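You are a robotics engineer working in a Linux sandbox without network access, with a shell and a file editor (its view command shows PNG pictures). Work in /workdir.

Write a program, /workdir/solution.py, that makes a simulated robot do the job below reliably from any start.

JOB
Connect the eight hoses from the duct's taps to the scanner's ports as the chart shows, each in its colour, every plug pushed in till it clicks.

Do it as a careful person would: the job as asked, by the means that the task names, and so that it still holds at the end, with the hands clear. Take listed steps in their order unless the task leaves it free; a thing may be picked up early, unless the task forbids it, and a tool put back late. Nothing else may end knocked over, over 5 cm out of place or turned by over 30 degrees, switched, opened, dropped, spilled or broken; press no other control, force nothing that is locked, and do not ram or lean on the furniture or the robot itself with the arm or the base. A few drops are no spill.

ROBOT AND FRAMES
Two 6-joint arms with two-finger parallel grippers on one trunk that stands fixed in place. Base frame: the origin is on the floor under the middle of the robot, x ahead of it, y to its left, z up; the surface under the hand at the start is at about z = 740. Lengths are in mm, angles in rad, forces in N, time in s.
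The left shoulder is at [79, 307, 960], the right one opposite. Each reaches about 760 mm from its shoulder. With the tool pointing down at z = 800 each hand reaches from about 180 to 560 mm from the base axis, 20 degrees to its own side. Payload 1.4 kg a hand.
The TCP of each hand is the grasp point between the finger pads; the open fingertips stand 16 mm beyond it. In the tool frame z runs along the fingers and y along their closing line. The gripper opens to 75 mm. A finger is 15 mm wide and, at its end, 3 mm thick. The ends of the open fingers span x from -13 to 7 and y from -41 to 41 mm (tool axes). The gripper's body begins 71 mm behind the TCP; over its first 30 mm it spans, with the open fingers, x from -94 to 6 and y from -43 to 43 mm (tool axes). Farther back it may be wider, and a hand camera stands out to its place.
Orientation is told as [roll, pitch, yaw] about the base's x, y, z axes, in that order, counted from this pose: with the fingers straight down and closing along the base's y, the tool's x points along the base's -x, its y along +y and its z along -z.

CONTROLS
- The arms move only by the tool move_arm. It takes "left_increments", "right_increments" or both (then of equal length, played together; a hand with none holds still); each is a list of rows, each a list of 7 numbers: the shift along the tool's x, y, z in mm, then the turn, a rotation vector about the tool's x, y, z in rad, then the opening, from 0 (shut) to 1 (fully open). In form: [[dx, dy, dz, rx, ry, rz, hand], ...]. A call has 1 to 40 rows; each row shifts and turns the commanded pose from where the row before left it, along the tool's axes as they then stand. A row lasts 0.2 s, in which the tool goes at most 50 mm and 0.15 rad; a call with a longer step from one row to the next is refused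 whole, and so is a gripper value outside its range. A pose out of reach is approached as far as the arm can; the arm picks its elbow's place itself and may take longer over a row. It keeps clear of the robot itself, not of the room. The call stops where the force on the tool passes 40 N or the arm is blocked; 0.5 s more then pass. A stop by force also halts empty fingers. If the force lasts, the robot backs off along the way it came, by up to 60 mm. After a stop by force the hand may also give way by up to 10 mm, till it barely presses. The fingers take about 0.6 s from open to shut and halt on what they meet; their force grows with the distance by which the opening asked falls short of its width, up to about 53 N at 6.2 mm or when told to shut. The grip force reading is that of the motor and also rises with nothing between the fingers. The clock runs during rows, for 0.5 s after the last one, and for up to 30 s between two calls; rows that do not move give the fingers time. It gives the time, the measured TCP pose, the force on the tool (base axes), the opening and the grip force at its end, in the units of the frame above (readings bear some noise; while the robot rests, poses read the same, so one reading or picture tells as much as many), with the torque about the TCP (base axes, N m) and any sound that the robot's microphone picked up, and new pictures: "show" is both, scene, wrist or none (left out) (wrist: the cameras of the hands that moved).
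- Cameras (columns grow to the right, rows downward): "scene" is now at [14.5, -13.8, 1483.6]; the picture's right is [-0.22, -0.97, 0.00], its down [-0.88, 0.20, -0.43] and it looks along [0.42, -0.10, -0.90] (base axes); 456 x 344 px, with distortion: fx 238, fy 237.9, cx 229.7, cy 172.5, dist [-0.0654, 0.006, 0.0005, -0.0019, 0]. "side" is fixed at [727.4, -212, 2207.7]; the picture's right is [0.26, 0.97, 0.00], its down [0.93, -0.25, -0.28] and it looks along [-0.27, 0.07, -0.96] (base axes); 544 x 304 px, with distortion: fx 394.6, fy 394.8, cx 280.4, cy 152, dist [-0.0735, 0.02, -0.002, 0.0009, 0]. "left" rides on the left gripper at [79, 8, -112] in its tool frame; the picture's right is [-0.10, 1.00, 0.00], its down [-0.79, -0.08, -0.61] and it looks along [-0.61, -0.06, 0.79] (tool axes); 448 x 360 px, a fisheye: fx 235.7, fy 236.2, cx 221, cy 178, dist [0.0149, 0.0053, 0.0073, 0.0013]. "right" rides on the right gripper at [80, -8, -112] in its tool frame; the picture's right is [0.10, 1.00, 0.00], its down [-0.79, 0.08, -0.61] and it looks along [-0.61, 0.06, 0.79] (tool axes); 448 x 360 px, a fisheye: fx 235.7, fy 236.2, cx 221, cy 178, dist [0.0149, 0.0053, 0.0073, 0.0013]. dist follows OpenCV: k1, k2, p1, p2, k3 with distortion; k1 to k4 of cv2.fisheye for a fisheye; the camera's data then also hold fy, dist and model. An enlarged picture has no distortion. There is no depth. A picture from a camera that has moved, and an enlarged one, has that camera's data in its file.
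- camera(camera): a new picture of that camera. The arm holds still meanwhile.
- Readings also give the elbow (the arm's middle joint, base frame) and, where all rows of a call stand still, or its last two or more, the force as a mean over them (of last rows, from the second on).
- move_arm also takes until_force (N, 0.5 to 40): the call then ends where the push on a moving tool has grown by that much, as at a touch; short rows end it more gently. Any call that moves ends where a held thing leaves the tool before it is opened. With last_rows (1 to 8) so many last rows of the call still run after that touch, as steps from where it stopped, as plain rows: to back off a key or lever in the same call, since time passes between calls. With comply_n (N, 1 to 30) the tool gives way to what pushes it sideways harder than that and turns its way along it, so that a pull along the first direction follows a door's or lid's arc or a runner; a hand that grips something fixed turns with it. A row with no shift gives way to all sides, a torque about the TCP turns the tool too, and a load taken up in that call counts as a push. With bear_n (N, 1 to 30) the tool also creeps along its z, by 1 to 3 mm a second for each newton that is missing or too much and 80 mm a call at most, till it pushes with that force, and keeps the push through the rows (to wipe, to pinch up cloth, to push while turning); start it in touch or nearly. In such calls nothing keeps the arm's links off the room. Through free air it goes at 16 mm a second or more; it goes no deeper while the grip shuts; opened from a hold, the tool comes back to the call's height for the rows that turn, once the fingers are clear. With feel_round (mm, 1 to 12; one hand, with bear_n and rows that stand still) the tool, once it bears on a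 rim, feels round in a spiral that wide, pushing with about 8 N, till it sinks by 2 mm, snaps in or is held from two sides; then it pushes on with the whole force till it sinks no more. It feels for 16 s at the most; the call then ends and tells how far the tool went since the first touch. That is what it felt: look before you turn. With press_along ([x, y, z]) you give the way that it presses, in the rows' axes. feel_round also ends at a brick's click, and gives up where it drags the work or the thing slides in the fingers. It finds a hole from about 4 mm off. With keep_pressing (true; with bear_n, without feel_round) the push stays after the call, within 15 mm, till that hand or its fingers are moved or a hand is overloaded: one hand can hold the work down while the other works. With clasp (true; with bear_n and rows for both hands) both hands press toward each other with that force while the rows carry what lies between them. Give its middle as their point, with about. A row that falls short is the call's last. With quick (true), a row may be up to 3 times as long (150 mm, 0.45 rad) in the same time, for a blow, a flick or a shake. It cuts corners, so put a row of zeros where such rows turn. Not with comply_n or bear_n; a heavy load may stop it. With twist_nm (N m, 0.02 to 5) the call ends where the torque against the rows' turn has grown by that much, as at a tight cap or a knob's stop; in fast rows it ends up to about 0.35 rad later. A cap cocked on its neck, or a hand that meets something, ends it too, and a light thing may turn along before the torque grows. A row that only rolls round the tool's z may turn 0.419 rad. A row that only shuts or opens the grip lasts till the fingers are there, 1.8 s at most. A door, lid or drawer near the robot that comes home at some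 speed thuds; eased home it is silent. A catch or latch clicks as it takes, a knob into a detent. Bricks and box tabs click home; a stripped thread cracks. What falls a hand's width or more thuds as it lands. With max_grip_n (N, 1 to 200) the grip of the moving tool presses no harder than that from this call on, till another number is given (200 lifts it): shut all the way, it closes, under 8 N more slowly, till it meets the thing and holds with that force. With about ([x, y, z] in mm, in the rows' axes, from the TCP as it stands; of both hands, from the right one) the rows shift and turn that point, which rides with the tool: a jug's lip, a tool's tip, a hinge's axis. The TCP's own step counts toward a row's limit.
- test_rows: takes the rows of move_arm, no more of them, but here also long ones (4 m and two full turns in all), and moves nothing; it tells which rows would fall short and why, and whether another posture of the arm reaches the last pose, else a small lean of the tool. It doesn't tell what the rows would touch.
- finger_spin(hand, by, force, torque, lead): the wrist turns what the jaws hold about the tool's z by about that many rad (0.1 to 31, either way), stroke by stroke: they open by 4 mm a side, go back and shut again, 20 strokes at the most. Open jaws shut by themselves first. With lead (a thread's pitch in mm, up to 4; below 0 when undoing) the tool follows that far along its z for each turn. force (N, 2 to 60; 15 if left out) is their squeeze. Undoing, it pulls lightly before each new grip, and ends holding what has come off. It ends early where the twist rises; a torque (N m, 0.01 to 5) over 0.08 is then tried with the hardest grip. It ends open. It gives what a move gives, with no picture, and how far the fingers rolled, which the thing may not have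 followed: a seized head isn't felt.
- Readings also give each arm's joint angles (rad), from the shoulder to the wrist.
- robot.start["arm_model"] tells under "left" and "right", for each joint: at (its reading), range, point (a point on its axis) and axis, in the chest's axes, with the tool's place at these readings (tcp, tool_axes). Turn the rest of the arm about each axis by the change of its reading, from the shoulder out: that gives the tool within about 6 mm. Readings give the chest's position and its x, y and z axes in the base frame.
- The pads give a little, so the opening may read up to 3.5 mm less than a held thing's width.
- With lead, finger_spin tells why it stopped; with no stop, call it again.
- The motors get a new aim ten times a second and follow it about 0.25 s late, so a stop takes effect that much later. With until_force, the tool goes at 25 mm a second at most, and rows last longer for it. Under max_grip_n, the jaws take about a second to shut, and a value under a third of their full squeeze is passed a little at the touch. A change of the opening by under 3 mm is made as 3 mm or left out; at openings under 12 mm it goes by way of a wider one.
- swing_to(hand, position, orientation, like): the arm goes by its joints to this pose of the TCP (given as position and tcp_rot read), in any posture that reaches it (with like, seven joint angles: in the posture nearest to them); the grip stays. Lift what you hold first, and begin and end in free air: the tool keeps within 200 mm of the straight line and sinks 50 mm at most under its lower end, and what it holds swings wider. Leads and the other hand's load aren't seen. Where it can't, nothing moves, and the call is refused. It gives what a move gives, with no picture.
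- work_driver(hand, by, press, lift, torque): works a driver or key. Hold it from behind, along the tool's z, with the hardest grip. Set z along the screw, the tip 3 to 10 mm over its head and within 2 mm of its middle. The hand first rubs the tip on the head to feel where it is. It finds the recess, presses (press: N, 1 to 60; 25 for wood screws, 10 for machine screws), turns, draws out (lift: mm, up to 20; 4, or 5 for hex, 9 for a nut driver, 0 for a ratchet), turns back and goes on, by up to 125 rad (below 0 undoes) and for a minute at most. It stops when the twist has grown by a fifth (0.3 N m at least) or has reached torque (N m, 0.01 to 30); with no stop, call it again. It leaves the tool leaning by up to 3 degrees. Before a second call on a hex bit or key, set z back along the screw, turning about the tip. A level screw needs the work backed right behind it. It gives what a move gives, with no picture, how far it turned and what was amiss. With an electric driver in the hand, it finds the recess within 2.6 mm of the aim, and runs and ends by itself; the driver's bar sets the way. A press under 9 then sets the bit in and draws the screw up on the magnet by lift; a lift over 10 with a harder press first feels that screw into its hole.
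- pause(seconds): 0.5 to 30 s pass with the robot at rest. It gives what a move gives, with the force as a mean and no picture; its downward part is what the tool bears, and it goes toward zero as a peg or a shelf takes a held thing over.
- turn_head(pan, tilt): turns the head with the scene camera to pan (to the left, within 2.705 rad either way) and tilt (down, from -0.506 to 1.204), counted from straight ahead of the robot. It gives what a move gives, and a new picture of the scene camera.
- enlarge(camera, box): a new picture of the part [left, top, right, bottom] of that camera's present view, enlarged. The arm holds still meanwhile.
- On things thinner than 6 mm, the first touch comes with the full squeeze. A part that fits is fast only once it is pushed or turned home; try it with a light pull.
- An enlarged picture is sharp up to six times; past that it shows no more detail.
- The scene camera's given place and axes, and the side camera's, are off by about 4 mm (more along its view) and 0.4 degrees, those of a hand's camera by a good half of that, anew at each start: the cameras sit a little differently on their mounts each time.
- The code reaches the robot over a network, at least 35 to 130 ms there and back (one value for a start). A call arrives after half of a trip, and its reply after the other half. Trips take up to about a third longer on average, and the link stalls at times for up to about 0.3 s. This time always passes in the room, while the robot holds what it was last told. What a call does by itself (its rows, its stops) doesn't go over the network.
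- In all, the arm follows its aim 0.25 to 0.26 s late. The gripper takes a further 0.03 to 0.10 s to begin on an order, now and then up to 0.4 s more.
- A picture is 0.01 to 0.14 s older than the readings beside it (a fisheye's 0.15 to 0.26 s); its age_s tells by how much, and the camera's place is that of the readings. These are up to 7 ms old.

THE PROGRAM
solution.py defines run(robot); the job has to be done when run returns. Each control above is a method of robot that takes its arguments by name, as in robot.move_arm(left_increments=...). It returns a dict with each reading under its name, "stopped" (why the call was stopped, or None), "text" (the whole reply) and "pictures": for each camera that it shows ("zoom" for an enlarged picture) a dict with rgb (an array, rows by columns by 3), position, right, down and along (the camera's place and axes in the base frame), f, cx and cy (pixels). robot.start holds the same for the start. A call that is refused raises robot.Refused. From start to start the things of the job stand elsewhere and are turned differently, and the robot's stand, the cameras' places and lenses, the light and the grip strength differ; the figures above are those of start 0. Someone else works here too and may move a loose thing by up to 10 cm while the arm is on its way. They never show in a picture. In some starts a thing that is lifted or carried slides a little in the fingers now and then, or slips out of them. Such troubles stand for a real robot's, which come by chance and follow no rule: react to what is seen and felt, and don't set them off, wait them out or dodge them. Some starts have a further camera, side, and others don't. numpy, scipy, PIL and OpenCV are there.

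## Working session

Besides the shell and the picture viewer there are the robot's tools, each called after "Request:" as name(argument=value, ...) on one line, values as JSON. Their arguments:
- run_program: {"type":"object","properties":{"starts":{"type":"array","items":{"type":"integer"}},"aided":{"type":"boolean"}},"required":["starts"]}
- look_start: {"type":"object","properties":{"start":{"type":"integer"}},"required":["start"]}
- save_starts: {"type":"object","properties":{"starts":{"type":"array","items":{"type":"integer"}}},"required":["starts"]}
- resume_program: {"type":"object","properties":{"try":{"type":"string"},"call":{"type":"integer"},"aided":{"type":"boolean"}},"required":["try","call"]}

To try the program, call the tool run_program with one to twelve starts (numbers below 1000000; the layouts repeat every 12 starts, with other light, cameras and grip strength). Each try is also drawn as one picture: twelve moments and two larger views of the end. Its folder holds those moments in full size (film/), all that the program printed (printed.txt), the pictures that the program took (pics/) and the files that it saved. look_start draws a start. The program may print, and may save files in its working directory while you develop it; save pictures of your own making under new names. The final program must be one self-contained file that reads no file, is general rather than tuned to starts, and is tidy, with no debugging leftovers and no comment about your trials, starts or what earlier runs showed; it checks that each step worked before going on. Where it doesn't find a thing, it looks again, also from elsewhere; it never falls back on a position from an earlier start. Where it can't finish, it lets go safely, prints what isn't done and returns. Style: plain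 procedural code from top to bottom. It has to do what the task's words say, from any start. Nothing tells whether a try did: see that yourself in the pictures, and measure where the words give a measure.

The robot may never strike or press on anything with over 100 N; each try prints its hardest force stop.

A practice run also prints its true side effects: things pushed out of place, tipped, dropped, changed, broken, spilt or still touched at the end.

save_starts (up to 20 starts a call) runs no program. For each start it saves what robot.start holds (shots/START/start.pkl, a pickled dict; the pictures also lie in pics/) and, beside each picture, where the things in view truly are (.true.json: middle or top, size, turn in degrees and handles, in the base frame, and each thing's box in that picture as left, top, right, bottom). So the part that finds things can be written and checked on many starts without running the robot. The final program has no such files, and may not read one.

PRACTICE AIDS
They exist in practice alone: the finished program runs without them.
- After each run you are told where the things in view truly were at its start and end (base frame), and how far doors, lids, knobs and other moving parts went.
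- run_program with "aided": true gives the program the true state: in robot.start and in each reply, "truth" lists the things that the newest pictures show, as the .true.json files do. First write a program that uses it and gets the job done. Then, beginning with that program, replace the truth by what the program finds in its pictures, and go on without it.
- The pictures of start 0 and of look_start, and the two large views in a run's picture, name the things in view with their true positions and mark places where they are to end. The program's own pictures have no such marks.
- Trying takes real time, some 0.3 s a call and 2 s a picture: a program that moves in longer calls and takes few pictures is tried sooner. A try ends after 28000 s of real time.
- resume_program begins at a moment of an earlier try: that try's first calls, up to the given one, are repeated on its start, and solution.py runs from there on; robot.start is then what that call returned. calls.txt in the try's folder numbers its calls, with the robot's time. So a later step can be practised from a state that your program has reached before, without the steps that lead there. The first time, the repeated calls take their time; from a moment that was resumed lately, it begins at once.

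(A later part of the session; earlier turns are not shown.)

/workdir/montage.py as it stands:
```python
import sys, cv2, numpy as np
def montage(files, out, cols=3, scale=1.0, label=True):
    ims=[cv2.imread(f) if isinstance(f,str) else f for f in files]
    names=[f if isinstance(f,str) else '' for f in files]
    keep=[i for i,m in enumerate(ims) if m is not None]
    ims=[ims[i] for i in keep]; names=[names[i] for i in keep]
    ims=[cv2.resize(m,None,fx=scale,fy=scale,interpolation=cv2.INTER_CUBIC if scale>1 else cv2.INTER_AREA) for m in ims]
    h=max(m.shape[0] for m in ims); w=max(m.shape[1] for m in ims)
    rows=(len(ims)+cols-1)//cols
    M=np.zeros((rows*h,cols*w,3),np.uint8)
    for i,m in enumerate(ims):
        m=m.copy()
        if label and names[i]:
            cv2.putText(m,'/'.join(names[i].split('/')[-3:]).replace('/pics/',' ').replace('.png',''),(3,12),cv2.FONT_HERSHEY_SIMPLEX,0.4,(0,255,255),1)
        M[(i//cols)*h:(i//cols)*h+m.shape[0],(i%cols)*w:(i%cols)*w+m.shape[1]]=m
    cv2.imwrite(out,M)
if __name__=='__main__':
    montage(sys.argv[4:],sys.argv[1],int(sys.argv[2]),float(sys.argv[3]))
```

Request:
run_program(starts=[12,13,14,15,16,17,18,19,20,21,22,23], aided=true)

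```text
start 12: the program ran to its end; ended at 8 s after 9 calls; force stops 0; side effects: none; picture: runs/006_start12/film.png
truly, at the start (base frame, mm): red test hose middle [361.0, 207.0, 744.0]; red hose plug middle [313.0, 116.0, 747.0], turned 165.0 degrees; red hose plug middle [354.0, 104.0, 747.0], turned 164.0 degrees; red test hose middle [519.0, 147.0, 744.0]; red hose plug middle [442.0, 79.0, 747.0], turned 143.0 degrees; red hose plug middle [476.0, 54.0, 747.0], turned 143.0 degrees; red test hose middle [452.0, 288.0, 744.0]; red hose plug middle [477.0, 189.0, 747.0], turned -153.0 degrees; red hose plug middle [516.0, 208.0, 747.0], turned -153.0 degrees; red test hose middle [552.0, 238.0, 745.0]; red hose plug middle [591.0, 142.0, 747.0], turned -147.0 degrees; red hose plug middle [630.0, 171.0, 747.0], turned -143.0 degrees; blue test hose middle [347.0, -593.0, 744.0]; blue hose plug middle [300.0, -502.0, 747.0], turned 16.0 degrees; blue hose plug middle [340.0, -490.0, 747.0], turned 16.0 degrees; blue test hose middle [416.0, -480.0, 744.0]
truly, at the end (base frame, mm): red test hose middle [361.0, 207.0, 744.0]; red hose plug middle [313.0, 116.0, 747.0], turned 165.0 degrees; red hose plug middle [354.0, 104.0, 747.0], turned 164.0 degrees; red test hose middle [519.0, 147.0, 744.0]; red hose plug middle [442.0, 79.0, 747.0], turned 143.0 degrees; red hose plug middle [476.0, 54.0, 747.0], turned 143.0 degrees; red test hose middle [452.0, 288.0, 744.0]; red hose plug middle [477.0, 189.0, 747.0], turned -153.0 degrees; red hose plug middle [516.0, 208.0, 747.0], turned -153.0 degrees; red test hose middle [552.0, 238.0, 745.0]; red hose plug middle [591.0, 142.0, 747.0], turned -147.0 degrees; red hose plug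 middle [630.0, 171.0, 747.0], turned -143.0 degrees; blue test hose middle [347.0, -593.0, 744.0]; blue hose plug middle [300.0, -502.0, 747.0], turned 16.0 degrees; blue hose plug middle [340.0, -490.0, 747.0], turned 16.0 degrees; blue test hose middle [416.0, -480.0, 744.0]
goto left [ 200.  520. 1000.] err [-0.4 -2.4  2.5] [0.17 0.4  0.23] F [0.1, -0.1, -0.1] q [-0.87  0.05  1.68  1.41  1.58 -0.86] t 2.4
goto right [ 200. -520. 1000.] err [-2.6  1.2 -0.2] [-0.23  0.52  0.  ] F [-1.6, 1.8, -1.5] q [-0.87  0.05  1.7   1.4   1.58 -0.87] t 2.4
goto left [380. 130. 950.] err [-4.2  4.   1. ] [ 0.06  0.1  -0.31] F [-1.5, 1.2, -1.5] q [ 0.48  0.17  1.75  0.87  1.55 -0.04] t 7.3
goto right [ 380. -280.  950.] err [ 0.6 -4.   1.7] [-0.2   0.02 -0.32] F [-0.9, -0.3, -0.8] q [ 0.03  0.05  1.88  0.9   1.41 -0.46] t 7.3

start 13: the program ran to its end; ended at 9 s after 9 calls; force stops 0; side effects: none; picture: runs/006_start13/film.png
truly, at the start (base frame, mm): red test hose middle [323.0, 267.0, 744.0]; red hose plug middle [306.0, 166.0, 747.0], turned -178.0 degrees; red hose plug middle [348.0, 167.0, 747.0], turned -178.0 degrees; red test hose middle [431.0, 150.0, 748.0]; red hose plug middle [451.0, 53.0, 747.0], turned -163.0 degrees; red hose plug middle [492.0, 65.0, 747.0], turned -163.0 degrees; red test hose middle [465.0, 238.0, 744.0]; red hose plug middle [420.0, 146.0, 747.0], turned 166.0 degrees; red hose plug middle [461.0, 136.0, 747.0], turned 166.0 degrees; red test hose middle [696.0, 234.0, 744.0]; red hose plug middle [644.0, 145.0, 747.0], turned 161.0 degrees; red hose plug middle [683.0, 132.0, 747.0], turned 161.0 degrees; blue test hose middle [315.0, -522.0, 746.0]; blue hose plug middle [296.0, -422.0, 747.0], turned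 0.0 degrees; blue hose plug middle [329.0, -421.0, 747.0], turned 3.0 degrees; blue test hose middle [366.0, -503.0, 744.0]
truly, at the end (base frame, mm): red test hose middle [323.0, 267.0, 744.0]; red hose plug middle [306.0, 166.0, 747.0], turned -178.0 degrees; red hose plug middle [348.0, 167.0, 747.0], turned -178.0 degrees; red test hose middle [431.0, 150.0, 748.0]; red hose plug middle [451.0, 53.0, 747.0], turned -163.0 degrees; red hose plug middle [492.0, 65.0, 747.0], turned -163.0 degrees; red test hose middle [465.0, 238.0, 744.0]; red hose plug middle [420.0, 146.0, 747.0], turned 166.0 degrees; red hose plug middle [461.0, 136.0, 747.0], turned 166.0 degrees; red test hose middle [696.0, 234.0, 744.0]; red hose plug middle [644.0, 145.0, 747.0], turned 161.0 degrees; red hose plug middle [683.0, 132.0, 747.0], turned 161.0 degrees; blue test hose middle [315.0, -522.0, 746.0]; blue hose plug middle [296.0, -422.0, 747.0], turned 0.0 degrees; blue hose plug middle [329.0, -421.0, 747.0], turned 3.0 degrees; blue test hose middle [366.0, -503.0, 744.0]
goto left [ 200.  520. 1000.] err [-2.3 -1.8 -0.1] [0.11 0.11 0.4 ] F [-1.3, -1.9, -0.2] q [-0.88  0.05  1.7   1.4   1.57 -0.87] t 3.6
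goto right [ 200. -520. 1000.] err [-1.   3.6 -1. ] [ 0.17  0.52 -0.  ] F [-0.6, 1.9, -1.4] q [-0.87  0.05  1.7   1.4   1.57 -0.87] t 3.6
goto left [380. 130. 950.] err [-5.8  2.5 -1.5] [-0.09  0.59 -0.33] F [-1.4, 0.6, 0.4] q [ 0.48  0.18  1.75  0.87  1.55 -0.04] t 8.4
goto right [ 380. -280.  950.] err [-2.6 -5.9  0.7] [-0.62  0.11 -0.21] F [-1.9, -0.8, -0.8] q [ 0.03  0.04  1.89  0.9   1.42 -0.47] t 8.4

start 14: the program ran to its end; ended at 8 s after 9 calls; force stops 0; side effects: none; picture: runs/006_start14/film.png
truly, at the start (base frame, mm): red test hose middle [264.0, 233.0, 744.0]; red hose plug middle [202.0, 151.0, 747.0], turned 155.0 degrees; red hose plug middle [240.0, 133.0, 747.0], turned 155.0 degrees; red test hose middle [360.0, 273.0, 744.0]; red hose plug middle [290.0, 198.0, 747.0], turned 149.0 degrees; red hose plug middle [326.0, 176.0, 747.0], turned 149.0 degrees; red test hose middle [427.0, 160.0, 744.0]; red hose plug middle [362.0, 84.0, 747.0], turned 145.0 degrees; red hose plug middle [396.0, 60.0, 747.0], turned 145.0 degrees; red test hose middle [513.0, 234.0, 744.0]; red hose plug middle [455.0, 149.0, 747.0], turned 157.0 degrees; red hose plug middle [494.0, 133.0, 747.0], turned 157.0 degrees; blue test hose middle [208.0, -518.0, 745.0]; blue hose plug middle [209.0, -422.0, 749.0], turned -176.0 degrees; blue hose plug middle [272.0, -443.0, 752.0], turned 134.0 degrees; blue test hose middle [294.0, -469.0, 744.0]
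truly, at the end (base frame, mm): red test hose middle [264.0, 233.0, 744.0]; red hose plug middle [202.0, 151.0, 747.0], turned 155.0 degrees; red hose plug middle [240.0, 133.0, 747.0], turned 155.0 degrees; red test hose middle [360.0, 273.0, 744.0]; red hose plug middle [290.0, 198.0, 747.0], turned 149.0 degrees; red hose plug middle [326.0, 176.0, 747.0], turned 149.0 degrees; red test hose middle [427.0, 160.0, 744.0]; red hose plug middle [362.0, 84.0, 747.0], turned 145.0 degrees; red hose plug middle [396.0, 60.0, 747.0], turned 145.0 degrees; red test hose middle [513.0, 234.0, 744.0]; red hose plug middle [455.0, 149.0, 747.0], turned 157.0 degrees; red hose plug middle [494.0, 133.0, 747.0], turned 157.0 degrees; blue test hose middle [208.0, -518.0, 745.0]; blue hose plug middle [209.0, -422.0, 749.0], turned -176.0 degrees; blue hose plug middle [272.0, -443.0, 752.0], turned 134.0 degrees; blue test hose middle [294.0, -469.0, 744.0]
goto left [ 200.  520. 1000.] err [-2.3 -2.7 -0.2] [ 0.29  0.69 -0.  ] F [-1.0, -0.4, -0.4] q [-0.87  0.05  1.7   1.4   1.58 -0.87] t 3.2
goto right [ 200. -520. 1000.] err [-0.4  0.9 -2.4] [-0.4   0.23  0.  ] F [-0.5, 1.3, -0.6] q [-0.87  0.05  1.7   1.38  1.58 -0.87] t 3.2
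goto left [380. 130. 950.] err [1.6 4.8 2. ] [ 0.01 -0.2  -0.04] F [-0.3, 0.0, -0.9] q [ 0.47  0.19  1.73  0.87  1.55 -0.05] t 8.1
goto right [ 380. -280.  950.] err [-2.5 -3.   2.4] [-0.06  0.1  -0.21] F [-1.9, 0.0, -0.7] q [ 0.03  0.04  1.89  0.9   1.41 -0.46] t 8.1

start 15: the program ran to its end; ended at 8 s after 9 calls; force stops 0; side effects: none; picture: runs/006_start15/film.png
truly, at the start (base frame, mm): red test hose middle [278.0, 264.0, 744.0]; red hose plug middle [293.0, 163.0, 747.0], turned -159.0 degrees; red hose plug middle [332.0, 177.0, 747.0], turned -160.0 degrees; red test hose middle [415.0, 199.0, 744.0]; red hose plug middle [451.0, 103.0, 747.0], turned -147.0 degrees; red hose plug middle [486.0, 125.0, 747.0], turned -147.0 degrees; red test hose middle [495.0, 337.0, 744.0]; red hose plug middle [464.0, 240.0, 747.0], turned 175.0 degrees; red hose plug middle [506.0, 234.0, 747.0], turned 175.0 degrees; red test hose middle [563.0, 312.0, 744.0]; red hose plug middle [563.0, 211.0, 747.0], turned -169.0 degrees; red hose plug middle [593.0, 215.0, 747.0], turned -174.0 degrees; blue test hose middle [344.0, -445.0, 744.0]; blue hose plug middle [299.0, -353.0, 747.0], turned 14.0 degrees; blue hose plug middle [340.0, -343.0, 747.0], turned 14.0 degrees; blue test hose middle [460.0, -414.0, 744.0]
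truly, at the end (base frame, mm): red test hose middle [278.0, 264.0, 744.0]; red hose plug middle [293.0, 163.0, 747.0], turned -159.0 degrees; red hose plug middle [332.0, 177.0, 747.0], turned -160.0 degrees; red test hose middle [415.0, 199.0, 744.0]; red hose plug middle [451.0, 103.0, 747.0], turned -147.0 degrees; red hose plug middle [486.0, 125.0, 747.0], turned -147.0 degrees; red test hose middle [495.0, 337.0, 744.0]; red hose plug middle [464.0, 240.0, 747.0], turned 175.0 degrees; red hose plug middle [506.0, 234.0, 747.0], turned 175.0 degrees; red test hose middle [563.0, 312.0, 744.0]; red hose plug middle [563.0, 211.0, 747.0], turned -169.0 degrees; red hose plug middle [593.0, 215.0, 747.0], turned -174.0 degrees; blue test hose middle [344.0, -445.0, 744.0]; blue hose plug middle [299.0, -353.0, 747.0], turned 14.0 degrees; blue hose plug middle [340.0, -343.0, 747.0], turned 14.0 degrees; blue test hose middle [460.0, -414.0, 744.0]
goto left [ 200.  520. 1000.] err [-0.7 -1.  -2.1] [ 0.11  0.52 -0.  ] F [1.0, 0.4, -0.4] q [-0.87  0.06  1.7   1.39  1.58 -0.87] t 2.8
goto right [ 200. -520. 1000.] err [-3.5  2.7 -0.6] [-0.46  0.12 -0.17] F [-1.9, 2.0, -1.1] q [-0.87  0.04  1.71  1.39  1.58 -0.87] t 2.8
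goto left [380. 130. 950.] err [-2.6  3.1  4.9] [-0.18 -0.09  0.05] F [-2.3, 1.5, -2.2] q [ 0.48  0.17  1.73  0.88  1.55 -0.04] t 7.5
goto right [ 380. -280.  950.] err [-3.  -2.   2.6] [0.21 0.72 0.1 ] F [-0.9, 0.0, -0.3] q [ 0.03  0.05  1.88  0.92  1.4  -0.47] t 7.5

start 16: the program ran to its end; ended at 8 s after 9 calls; force stops 0; side effects: none; picture: runs/006_start16/film.png
truly, at the start (base frame, mm): red test hose middle [457.0, 271.0, 745.0]; red hose plug middle [406.0, 182.0, 747.0], turned 162.0 degrees; red hose plug middle [446.0, 168.0, 747.0], turned 163.0 degrees; red test hose middle [298.0, 310.0, 744.0]; red hose plug middle [279.0, 209.0, 747.0], turned -179.0 degrees; red hose plug middle [321.0, 210.0, 747.0], turned -179.0 degrees; red test hose middle [499.0, 329.0, 744.0]; red hose plug middle [488.0, 227.0, 747.0], turned -174.0 degrees; red hose plug middle [532.0, 232.0, 747.0], turned -173.0 degrees; red test hose middle [646.0, 301.0, 744.0]; red hose plug middle [637.0, 199.0, 747.0], turned -173.0 degrees; red hose plug middle [679.0, 204.0, 747.0], turned -173.0 degrees; blue test hose middle [276.0, -393.0, 744.0]; blue hose plug middle [312.0, -297.0, 747.0], turned -32.0 degrees; blue hose plug middle [348.0, -319.0, 747.0], turned -32.0 degrees; blue test hose middle [389.0, -457.0, 744.0]
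truly, at the end (base frame, mm): red test hose middle [457.0, 271.0, 745.0]; red hose plug middle [406.0, 182.0, 747.0], turned 162.0 degrees; red hose plug middle [446.0, 168.0, 747.0], turned 163.0 degrees; red test hose middle [298.0, 310.0, 744.0]; red hose plug middle [279.0, 209.0, 747.0], turned -179.0 degrees; red hose plug middle [321.0, 210.0, 747.0], turned -179.0 degrees; red test hose middle [499.0, 329.0, 744.0]; red hose plug middle [488.0, 227.0, 747.0], turned -174.0 degrees; red hose plug middle [532.0, 232.0, 747.0], turned -173.0 degrees; red test hose middle [646.0, 301.0, 744.0]; red hose plug middle [637.0, 199.0, 747.0], turned -173.0 degrees; red hose plug middle [679.0, 204.0, 747.0], turned -173.0 degrees; blue test hose middle [276.0, -393.0, 744.0]; blue hose plug middle [312.0, -297.0, 747.0], turned -32.0 degrees; blue hose plug middle [348.0, -319.0, 747.0], turned -32.0 degrees; blue test hose middle [389.0, -457.0, 744.0]
goto left [ 200.  520. 1000.] err [ 0.9  0.2 -0.7] [ 0.34  0.23 -0.  ] F [-0.8, -1.8, -2.1] q [-0.87  0.06  1.69  1.39  1.58 -0.87] t 3.0
goto right [ 200. -520. 1000.] err [-3.5  0.4  1. ] [-0.29  0.29 -0.11] F [-0.7, 1.1, -1.7] q [-0.88  0.05  1.7   1.4   1.58 -0.88] t 3.0
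goto left [380. 130. 950.] err [-4.5  1.5 -0.6] [-0.5   0.43 -0.14] F [-1.9, 1.8, -0.3] q [ 0.48  0.18  1.75  0.87  1.55 -0.04] t 7.7
goto right [ 380. -280.  950.] err [-2.1 -2.7  0.6] [-0.06  0.1   0.08] F [-1.7, 0.0, -1.0] q [ 0.03  0.04  1.89  0.9   1.41 -0.47] t 7.7

start 17: the program ran to its end; ended at 8 s after 9 calls; force stops 0; side effects: none; picture: runs/006_start17/film.png
truly, at the start (base frame, mm): red test hose middle [294.0, 253.0, 744.0]; red hose plug middle [237.0, 167.0, 747.0], turned 158.0 degrees; red hose plug middle [276.0, 152.0, 747.0], turned 158.0 degrees; red test hose middle [404.0, 171.0, 744.0]; red hose plug middle [370.0, 85.0, 747.0], turned 152.0 degrees; red hose plug middle [407.0, 66.0, 747.0], turned 152.0 degrees; red test hose middle [428.0, 284.0, 744.0]; red hose plug middle [438.0, 182.0, 747.0], turned -162.0 degrees; red hose plug middle [478.0, 194.0, 747.0], turned -162.0 degrees; red test hose middle [598.0, 185.0, 744.0]; red hose plug middle [571.0, 85.0, 747.0], turned 177.0 degrees; red hose plug middle [613.0, 83.0, 747.0], turned 177.0 degrees; blue test hose middle [310.0, -503.0, 744.0]; blue hose plug middle [243.0, -428.0, 747.0], turned 34.0 degrees; blue hose plug middle [278.0, -404.0, 747.0], turned 34.0 degrees; blue test hose middle [408.0, -584.0, 744.0]
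truly, at the end (base frame, mm): red test hose middle [294.0, 253.0, 744.0]; red hose plug middle [237.0, 167.0, 747.0], turned 158.0 degrees; red hose plug middle [276.0, 152.0, 747.0], turned 158.0 degrees; red test hose middle [404.0, 171.0, 744.0]; red hose plug middle [370.0, 85.0, 747.0], turned 152.0 degrees; red hose plug middle [407.0, 66.0, 747.0], turned 152.0 degrees; red test hose middle [428.0, 284.0, 744.0]; red hose plug middle [438.0, 182.0, 747.0], turned -162.0 degrees; red hose plug middle [478.0, 194.0, 747.0], turned -162.0 degrees; red test hose middle [598.0, 185.0, 744.0]; red hose plug middle [571.0, 85.0, 747.0], turned 177.0 degrees; red hose plug middle [613.0, 83.0, 747.0], turned 177.0 degrees; blue test hose middle [310.0, -503.0, 744.0]; blue hose plug middle [243.0, -428.0, 747.0], turned 34.0 degrees; blue hose plug middle [278.0, -404.0, 747.0], turned 34.0 degrees; blue test hose middle [408.0, -584.0, 744.0]
goto left [ 200.  520. 1000.] err [-2.2 -1.7 -0.8] [0.4 0.  0. ] F [-1.3, -2.8, -0.9] q [-0.87  0.04  1.71  1.39  1.58 -0.87] t 3.6
goto right [ 200. -520. 1000.] err [-0.3  1.9 -0.6] [-0.4   0.11 -0.11] F [-1.4, 3.3, -2.1] q [-0.87  0.05  1.7   1.39  1.58 -0.87] t 3.6
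goto left [380. 130. 950.] err [-2.1  2.8  4.3] [-0.78  0.59 -0.09] F [-2.4, 1.5, -1.6] q [ 0.47  0.18  1.72  0.89  1.54 -0.04] t 8.2
goto right [ 380. -280.  950.] err [-5.3 -3.5  1.1] [-0.02  0.79 -0.07] F [-2.6, -0.2, -1.7] q [ 0.03  0.04  1.89  0.92  1.41 -0.47] t 8.2

start 18: the program ran to its end; ended at 8 s after 9 calls; force stops 0; side effects: none; picture: runs/006_start18/film.png
truly, at the start (base frame, mm): red test hose middle [303.0, 443.0, 744.0]; red hose plug middle [297.0, 340.0, 747.0], turned -171.0 degrees; red hose plug middle [339.0, 347.0, 747.0], turned -171.0 degrees; red test hose middle [425.0, 326.0, 744.0]; red hose plug middle [461.0, 230.0, 747.0], turned -148.0 degrees; red hose plug middle [497.0, 253.0, 747.0], turned -148.0 degrees; red test hose middle [488.0, 448.0, 744.0]; red hose plug middle [476.0, 346.0, 747.0], turned -175.0 degrees; red hose plug middle [517.0, 350.0, 747.0], turned -175.0 degrees; red test hose middle [574.0, 366.0, 744.0]; red hose plug middle [599.0, 267.0, 747.0], turned -154.0 degrees; red hose plug middle [637.0, 285.0, 747.0], turned -154.0 degrees; blue test hose middle [320.0, -392.0, 745.0]; blue hose plug middle [304.0, -290.0, 747.0], turned -2.0 degrees; blue hose plug middle [349.0, -293.0, 747.0], turned -4.0 degrees; blue test hose middle [367.0, -350.0, 744.0]
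truly, at the end (base frame, mm): red test hose middle [303.0, 443.0, 744.0]; red hose plug middle [297.0, 340.0, 747.0], turned -171.0 degrees; red hose plug middle [339.0, 347.0, 747.0], turned -171.0 degrees; red test hose middle [425.0, 326.0, 744.0]; red hose plug middle [461.0, 230.0, 747.0], turned -148.0 degrees; red hose plug middle [497.0, 253.0, 747.0], turned -148.0 degrees; red test hose middle [488.0, 448.0, 744.0]; red hose plug middle [476.0, 346.0, 747.0], turned -175.0 degrees; red hose plug middle [517.0, 350.0, 747.0], turned -175.0 degrees; red test hose middle [574.0, 366.0, 744.0]; red hose plug middle [599.0, 267.0, 747.0], turned -154.0 degrees; red hose plug middle [637.0, 285.0, 747.0], turned -154.0 degrees; blue test hose middle [320.0, -392.0, 745.0]; blue hose plug middle [304.0, -290.0, 747.0], turned -2.0 degrees; blue hose plug middle [349.0, -293.0, 747.0], turned -4.0 degrees; blue test hose middle [367.0, -350.0, 744.0]
goto left [ 200.  520. 1000.] err [-0.7 -2.7 -1.6] [0.4  0.29 0.23] F [-0.6, -1.6, -2.0] q [-0.87  0.05  1.71  1.39  1.58 -0.86] t 3.2
goto right [ 200. -520. 1000.] err [-1.3  1.2 -0.7] [-0.57  0.17 -0.23] F [-0.4, 2.2, -1.1] q [-0.87  0.04  1.7   1.39  1.58 -0.87] t 3.2
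goto left [380. 130. 950.] err [-5.   2.8  3.6] [-0.23  0.14 -0.41] F [-2.4, 2.0, -1.4] q [ 0.48  0.17  1.74  0.88  1.55 -0.04] t 8.1
goto right [ 380. -280.  950.] err [-4.4 -2.2  2.9] [0.27 0.29 0.56] F [-1.4, 0.2, 0.2] q [ 0.03  0.04  1.89  0.91  1.4  -0.47] t 8.1

start 19: the program ran to its end; ended at 8 s after 9 calls; force stops 0; side effects: none; picture: runs/006_start19/film.png
truly, at the start (base frame, mm): red test hose middle [260.0, 332.0, 744.0]; red hose plug middle [263.0, 229.0, 747.0], turned -167.0 degrees; red hose plug middle [303.0, 239.0, 747.0], turned -167.0 degrees; red test hose middle [375.0, 316.0, 744.0]; red hose plug middle [351.0, 216.0, 747.0], turned 178.0 degrees; red hose plug middle [393.0, 215.0, 747.0], turned 178.0 degrees; red test hose middle [454.0, 234.0, 744.0]; red hose plug middle [414.0, 139.0, 747.0], turned 169.0 degrees; red hose plug middle [456.0, 132.0, 747.0], turned 169.0 degrees; red test hose middle [515.0, 313.0, 744.0]; red hose plug middle [516.0, 210.0, 747.0], turned -167.0 degrees; red hose plug middle [557.0, 219.0, 747.0], turned -167.0 degrees; blue test hose middle [224.0, -438.0, 744.0]; blue hose plug middle [258.0, -342.0, 747.0], turned -31.0 degrees; blue hose plug middle [294.0, -363.0, 747.0], turned -31.0 degrees; blue test hose middle [377.0, -428.0, 744.0]
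truly, at the end (base frame, mm): red test hose middle [260.0, 332.0, 744.0]; red hose plug middle [263.0, 229.0, 747.0], turned -167.0 degrees; red hose plug middle [303.0, 239.0, 747.0], turned -167.0 degrees; red test hose middle [375.0, 316.0, 744.0]; red hose plug middle [351.0, 216.0, 747.0], turned 178.0 degrees; red hose plug middle [393.0, 215.0, 747.0], turned 178.0 degrees; red test hose middle [454.0, 234.0, 744.0]; red hose plug middle [414.0, 139.0, 747.0], turned 169.0 degrees; red hose plug middle [456.0, 132.0, 747.0], turned 169.0 degrees; red test hose middle [515.0, 313.0, 744.0]; red hose plug middle [516.0, 210.0, 747.0], turned -167.0 degrees; red hose plug middle [557.0, 219.0, 747.0], turned -167.0 degrees; blue test hose middle [224.0, -438.0, 744.0]; blue hose plug middle [258.0, -342.0, 747.0], turned -31.0 degrees; blue hose plug middle [294.0, -363.0, 747.0], turned -31.0 degrees; blue test hose middle [377.0, -428.0, 744.0]
goto left [ 200.  520. 1000.] err [-0.3  0.3  3.3] [ 0.52  0.29 -0.  ] F [1.6, 0.6, 1.3] q [-0.87  0.05  1.68  1.41  1.58 -0.87] t 2.8
goto right [ 200. -520. 1000.] err [-0.5 -0.6 -1.1] [-0.57  0.23  0.  ] F [-1.3, 1.0, -2.0] q [-0.87  0.05  1.7   1.39  1.58 -0.87] t 2.8
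goto left [380. 130. 950.] err [-3.8  1.8 -0.8] [-0.65  0.38 -0.07] F [-2.2, 1.5, -2.3] q [ 0.48  0.18  1.75  0.86  1.54 -0.04] t 8.0
goto right [ 380. -280.  950.] err [-5.4 -2.3  3.4] [ 0.23  0.14 -0.11] F [-1.5, -1.0, -0.1] q [ 0.03  0.03  1.89  0.91  1.4  -0.46] t 8.0

start 20: the program ran to its end; ended at 8 s after 9 calls; force stops 0; side effects: none; picture: runs/006_start20/film.png
truly, at the start (base frame, mm): red test hose middle [343.0, 268.0, 744.0]; red hose plug middle [354.0, 166.0, 747.0], turned -161.0 degrees; red hose plug middle [394.0, 180.0, 747.0], turned -162.0 degrees; red test hose middle [275.0, 331.0, 744.0]; red hose plug middle [233.0, 238.0, 747.0], turned 167.0 degrees; red hose plug middle [272.0, 227.0, 747.0], turned 169.0 degrees; red test hose middle [425.0, 356.0, 744.0]; red hose plug middle [390.0, 259.0, 747.0], turned 172.0 degrees; red hose plug middle [432.0, 253.0, 747.0], turned 172.0 degrees; red test hose middle [530.0, 309.0, 744.0]; red hose plug middle [538.0, 206.0, 747.0], turned -163.0 degrees; red hose plug middle [578.0, 218.0, 747.0], turned -163.0 degrees; blue test hose middle [189.0, -433.0, 744.0]; blue hose plug middle [189.0, -331.0, 747.0], turned -12.0 degrees; blue hose plug middle [230.0, -339.0, 747.0], turned -12.0 degrees; blue test hose middle [293.0, -434.0, 744.0]
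truly, at the end (base frame, mm): red test hose middle [343.0, 268.0, 744.0]; red hose plug middle [354.0, 166.0, 747.0], turned -161.0 degrees; red hose plug middle [394.0, 180.0, 747.0], turned -162.0 degrees; red test hose middle [275.0, 331.0, 744.0]; red hose plug middle [233.0, 238.0, 747.0], turned 167.0 degrees; red hose plug middle [272.0, 227.0, 747.0], turned 169.0 degrees; red test hose middle [425.0, 356.0, 744.0]; red hose plug middle [390.0, 259.0, 747.0], turned 172.0 degrees; red hose plug middle [432.0, 253.0, 747.0], turned 172.0 degrees; red test hose middle [530.0, 309.0, 744.0]; red hose plug middle [538.0, 206.0, 747.0], turned -163.0 degrees; red hose plug middle [578.0, 218.0, 747.0], turned -163.0 degrees; blue test hose middle [189.0, -433.0, 744.0]; blue hose plug middle [189.0, -331.0, 747.0], turned -12.0 degrees; blue hose plug middle [230.0, -339.0, 747.0], turned -12.0 degrees; blue test hose middle [293.0, -434.0, 744.0]
goto left [ 200.  520. 1000.] err [-1.3  0.  -0.1] [ 0.57  0.29 -0.  ] F [-0.7, -2.1, -2.1] q [-0.87  0.05  1.7   1.39  1.58 -0.87] t 3.0
goto right [ 200. -520. 1000.] err [-0.5  0.1 -0.2] [-0.23  0.17 -0.11] F [-0.9, 1.5, -1.3] q [-0.87  0.06  1.69  1.4   1.58 -0.87] t 3.0
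goto left [380. 130. 950.] err [-3.   1.6  3.5] [-0.42  0.25 -0.08] F [-2.0, 1.7, -0.4] q [ 0.48  0.18  1.73  0.88  1.55 -0.04] t 8.0
goto right [ 380. -280.  950.] err [-3.7 -2.4  2. ] [0.09 0.06 0.35] F [-2.2, -0.1, -0.3] q [ 0.03  0.04  1.89  0.9   1.41 -0.47] t 8.0

start 21: the program ran to its end; ended at 9 s after 9 calls; force stops 0; side effects: none; picture: runs/006_start21/film.png
truly, at the start (base frame, mm): red test hose middle [294.0, 406.0, 744.0]; red hose plug middle [300.0, 303.0, 747.0], turned -165.0 degrees; red hose plug middle [341.0, 314.0, 747.0], turned -165.0 degrees; red test hose middle [413.0, 427.0, 744.0]; red hose plug middle [401.0, 325.0, 747.0], turned -175.0 degrees; red hose plug middle [443.0, 329.0, 747.0], turned -175.0 degrees; red test hose middle [533.0, 333.0, 748.0]; red hose plug middle [467.0, 262.0, 748.0], turned -48.0 degrees; red hose plug middle [495.0, 241.0, 747.0], turned -18.0 degrees; red test hose middle [579.0, 315.0, 744.0]; red hose plug middle [622.0, 224.0, 747.0], turned -142.0 degrees; red hose plug middle [656.0, 244.0, 747.0], turned -143.0 degrees; blue test hose middle [373.0, -323.0, 744.0]; blue hose plug middle [308.0, -244.0, 747.0], turned 29.0 degrees; blue hose plug middle [344.0, -224.0, 747.0], turned 28.0 degrees; blue test hose middle [409.0, -424.0, 746.0]
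truly, at the end (base frame, mm): red test hose middle [294.0, 406.0, 744.0]; red hose plug middle [300.0, 303.0, 747.0], turned -165.0 degrees; red hose plug middle [341.0, 314.0, 747.0], turned -165.0 degrees; red test hose middle [413.0, 427.0, 744.0]; red hose plug middle [401.0, 325.0, 747.0], turned -175.0 degrees; red hose plug middle [443.0, 329.0, 747.0], turned -175.0 degrees; red test hose middle [533.0, 333.0, 748.0]; red hose plug middle [467.0, 262.0, 748.0], turned -48.0 degrees; red hose plug middle [495.0, 241.0, 747.0], turned -18.0 degrees; red test hose middle [579.0, 315.0, 744.0]; red hose plug middle [622.0, 224.0, 747.0], turned -142.0 degrees; red hose plug middle [656.0, 244.0, 747.0], turned -143.0 degrees; blue test hose middle [373.0, -323.0, 744.0]; blue hose plug middle [308.0, -244.0, 747.0], turned 29.0 degrees; blue hose plug middle [344.0, -224.0, 747.0], turned 28.0 degrees; blue test hose middle [409.0, -424.0, 746.0]
goto left [ 200.  520. 1000.] err [-3.1 -3.4 -0.3] [ 0.11  0.52 -0.  ] F [-0.2, -1.9, -0.2] q [-0.87  0.04  1.7   1.4   1.58 -0.87] t 3.4
goto right [ 200. -520. 1000.] err [0.3 0.7 0.2] [-0.69  0.23  0.12] F [-0.6, 0.8, -1.6] q [-0.87  0.05  1.7   1.39  1.58 -0.87] t 3.4
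goto left [380. 130. 950.] err [-1.8  5.9  1.7] [-0.12  0.01 -0.06] F [-2.1, 1.0, -0.6] q [ 0.47  0.18  1.74  0.87  1.55 -0.05] t 8.7
goto right [ 380. -280.  950.] err [-3.1 -3.5  2.7] [ 0.42  0.24 -0.03] F [0.0, 0.0, 1.0] q [ 0.02  0.04  1.88  0.91  1.4  -0.47] t 8.7

start 22: the program ran to its end; ended at 7 s after 9 calls; force stops 0; side effects: none; picture: runs/006_start22/film.png
truly, at the start (base frame, mm): red test hose middle [354.0, 208.0, 744.0]; red hose plug middle [292.0, 126.0, 747.0], turned 155.0 degrees; red hose plug middle [330.0, 108.0, 747.0], turned 155.0 degrees; red test hose middle [440.0, 205.0, 744.0]; red hose plug middle [451.0, 104.0, 747.0], turned -165.0 degrees; red hose plug middle [492.0, 115.0, 747.0], turned -165.0 degrees; red test hose middle [478.0, 297.0, 744.0]; red hose plug middle [473.0, 194.0, 747.0], turned -171.0 degrees; red hose plug middle [515.0, 201.0, 747.0], turned -171.0 degrees; red test hose middle [672.0, 297.0, 744.0]; red hose plug middle [620.0, 208.0, 747.0], turned 162.0 degrees; red hose plug middle [660.0, 195.0, 747.0], turned 162.0 degrees; blue test hose middle [324.0, -531.0, 745.0]; blue hose plug middle [305.0, -429.0, 747.0], turned 0.0 degrees; blue hose plug middle [354.0, -432.0, 747.0], turned -5.0 degrees; blue test hose middle [507.0, -394.0, 744.0]
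truly, at the end (base frame, mm): red test hose middle [354.0, 208.0, 744.0]; red hose plug middle [292.0, 126.0, 747.0], turned 155.0 degrees; red hose plug middle [330.0, 108.0, 747.0], turned 155.0 degrees; red test hose middle [440.0, 205.0, 744.0]; red hose plug middle [451.0, 104.0, 747.0], turned -165.0 degrees; red hose plug middle [492.0, 115.0, 747.0], turned -165.0 degrees; red test hose middle [478.0, 297.0, 744.0]; red hose plug middle [473.0, 194.0, 747.0], turned -171.0 degrees; red hose plug middle [515.0, 201.0, 747.0], turned -171.0 degrees; red test hose middle [672.0, 297.0, 744.0]; red hose plug middle [620.0, 208.0, 747.0], turned 162.0 degrees; red hose plug middle [660.0, 195.0, 747.0], turned 162.0 degrees; blue test hose middle [324.0, -531.0, 745.0]; blue hose plug middle [305.0, -429.0, 747.0], turned 0.0 degrees; blue hose plug middle [354.0, -432.0, 747.0], turned -5.0 degrees; blue test hose middle [507.0, -394.0, 744.0]
goto left [ 200.  520. 1000.] err [-0.3  0.2 -5.9] [-0.4   1.09  0.  ] F [-0.3, 0.4, -1.1] q [-0.87  0.07  1.7   1.39  1.58 -0.87] t 1.5
goto right [ 200. -520. 1000.] err [ 0.3 -0.5  0.2] [-0.    0.52  0.17] F [2.4, -1.8, 1.3] q [-0.87  0.07  1.68  1.4   1.58 -0.87] t 1.5
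goto left [380. 130. 950.] err [-2.7  3.6  6.2] [ 0.21 -0.71  0.  ] F [-1.7, 1.6, -0.6] q [ 0.48  0.17  1.74  0.88  1.57 -0.04] t 6.7
goto right [ 380. -280.  950.] err [-3.2 -2.8  0.4] [-0.39  0.24 -0.28] F [0.7, -0.4, 0.2] q [ 0.04  0.04  1.89  0.9   1.42 -0.46] t 6.7

start 23: the program ran to its end; ended at 7 s after 9 calls; force stops 0; side effects: none; picture: runs/006_start23/film.png
truly, at the start (base frame, mm): red test hose middle [379.0, 439.0, 744.0]; red hose plug middle [371.0, 337.0, 747.0], turned -173.0 degrees; red hose plug middle [412.0, 342.0, 747.0], turned -173.0 degrees; red test hose middle [461.0, 373.0, 745.0]; red hose plug middle [415.0, 280.0, 747.0], turned 167.0 degrees; red hose plug middle [463.0, 270.0, 747.0], turned 169.0 degrees; red test hose middle [549.0, 285.0, 749.0]; red hose plug middle [514.0, 185.0, 747.0], turned -172.0 degrees; red hose plug middle [556.0, 191.0, 747.0], turned -172.0 degrees; red test hose middle [516.0, 362.0, 745.0]; red hose plug middle [550.0, 265.0, 747.0], turned -147.0 degrees; red hose plug middle [591.0, 290.0, 747.0], turned -146.0 degrees; blue test hose middle [352.0, -345.0, 744.0]; blue hose plug middle [345.0, -243.0, 747.0], turned -8.0 degrees; blue hose plug middle [386.0, -248.0, 747.0], turned -8.0 degrees; blue test hose middle [446.0, -393.0, 744.0]
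truly, at the end (base frame, mm): red test hose middle [379.0, 439.0, 744.0]; red hose plug middle [371.0, 337.0, 747.0], turned -173.0 degrees; red hose plug middle [412.0, 342.0, 747.0], turned -173.0 degrees; red test hose middle [461.0, 373.0, 745.0]; red hose plug middle [415.0, 280.0, 747.0], turned 167.0 degrees; red hose plug middle [463.0, 270.0, 747.0], turned 169.0 degrees; red test hose middle [549.0, 285.0, 749.0]; red hose plug middle [514.0, 185.0, 747.0], turned -172.0 degrees; red hose plug middle [556.0, 191.0, 747.0], turned -172.0 degrees; red test hose middle [516.0, 362.0, 745.0]; red hose plug middle [550.0, 265.0, 747.0], turned -147.0 degrees; red hose plug middle [591.0, 290.0, 747.0], turned -146.0 degrees; blue test hose middle [352.0, -345.0, 744.0]; blue hose plug middle [345.0, -243.0, 747.0], turned -8.0 degrees; blue hose plug middle [386.0, -248.0, 747.0], turned -8.0 degrees; blue test hose middle [446.0, -393.0, 744.0]
goto left [ 200.  520. 1000.] err [ 1.4 -1.3 -0.1] [ 0.    0.74 -0.11] F [1.1, 0.7, 1.6] q [-0.86  0.07  1.68  1.4   1.58 -0.86] t 1.4
goto right [ 200. -520. 1000.] err [ 0.3  0.9 -2. ] [-0.29  0.4  -0.11] F [-0.7, 1.8, -0.6] q [-0.87  0.05  1.7   1.39  1.58 -0.87] t 1.4
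goto left [380. 130. 950.] err [-5.2  5.5 -0.4] [ 0.08 -0.18 -0.08] F [-1.9, 2.4, -1.4] q [ 0.48  0.17  1.76  0.86  1.56 -0.04] t 6.3
goto right [ 380. -280.  950.] err [-6.6 -3.6  3.5] [-0.1   0.28 -0.01] F [-1.3, 0.3, -0.6] q [ 0.03  0.03  1.89  0.91  1.41 -0.47] t 6.3
```

```bash
cd /workdir; ls runs; R=$(ls -d runs/* | tail -1); cut -c1-220 $R/printed.txt; ls $R/pics/*.png
```

```text
002_start9
003_start0
004_start0
005_start0
006_start12
006_start13
006_start14
006_start15
006_start16
006_start17
006_start18
006_start19
006_start20
006_start21
006_start22
006_start23
goto left [ 200.  520. 1000.] err [ 1.4 -1.3 -0.1] [ 0.    0.74 -0.11] F [1.1, 0.7, 1.6] q [-0.86  0.07  1.68  1.4   1.58 -0.86] t 1.4
goto right [ 200. -520. 1000.] err [ 0.3  0.9 -2. ] [-0.29  0.4  -0.11] F [-0.7, 1.8, -0.6] q [-0.87  0.05  1.7   1.39  1.58 -0.87] t 1.4
goto left [380. 130. 950.] err [-5.2  5.5 -0.4] [ 0.08 -0.18 -0.08] F [-1.9, 2.4, -1.4] q [ 0.48  0.17  1.76  0.86  1.56 -0.04] t 6.3
goto right [ 380. -280.  950.] err [-6.6 -3.6  3.5] [-0.1   0.28 -0.01] F [-1.3, 0.3, -0.6] q [ 0.03  0.03  1.89  0.91  1.41 -0.47] t 6.3
runs/006_start23/pics/000_left.png
runs/006_start23/pics/000_right.png
runs/006_start23/pics/000_scene.png
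runs/006_start23/pics/000_side.png
runs/006_start23/pics/002_scene.png
runs/006_start23/pics/003_zoom.png
runs/006_start23/pics/004_zoom.png
runs/006_start23/pics/005_zoom.png
runs/006_start23/pics/006_zoom.png
runs/006_start23/pics/007_left.png
runs/006_start23/pics/007_right.png
runs/006_start23/pics/008_zoom.png
runs/006_start23/pics/009_zoom.png
```

```bash
cd /workdir; python3 montage.py tmp/m.png 4 1 runs/006_start*/pics/003_zoom.png;  python3 montage.py tmp/m2.png 6 0.75 runs/006_start*/pics/00[45]_zoom.png
```

```text
(no output)
```

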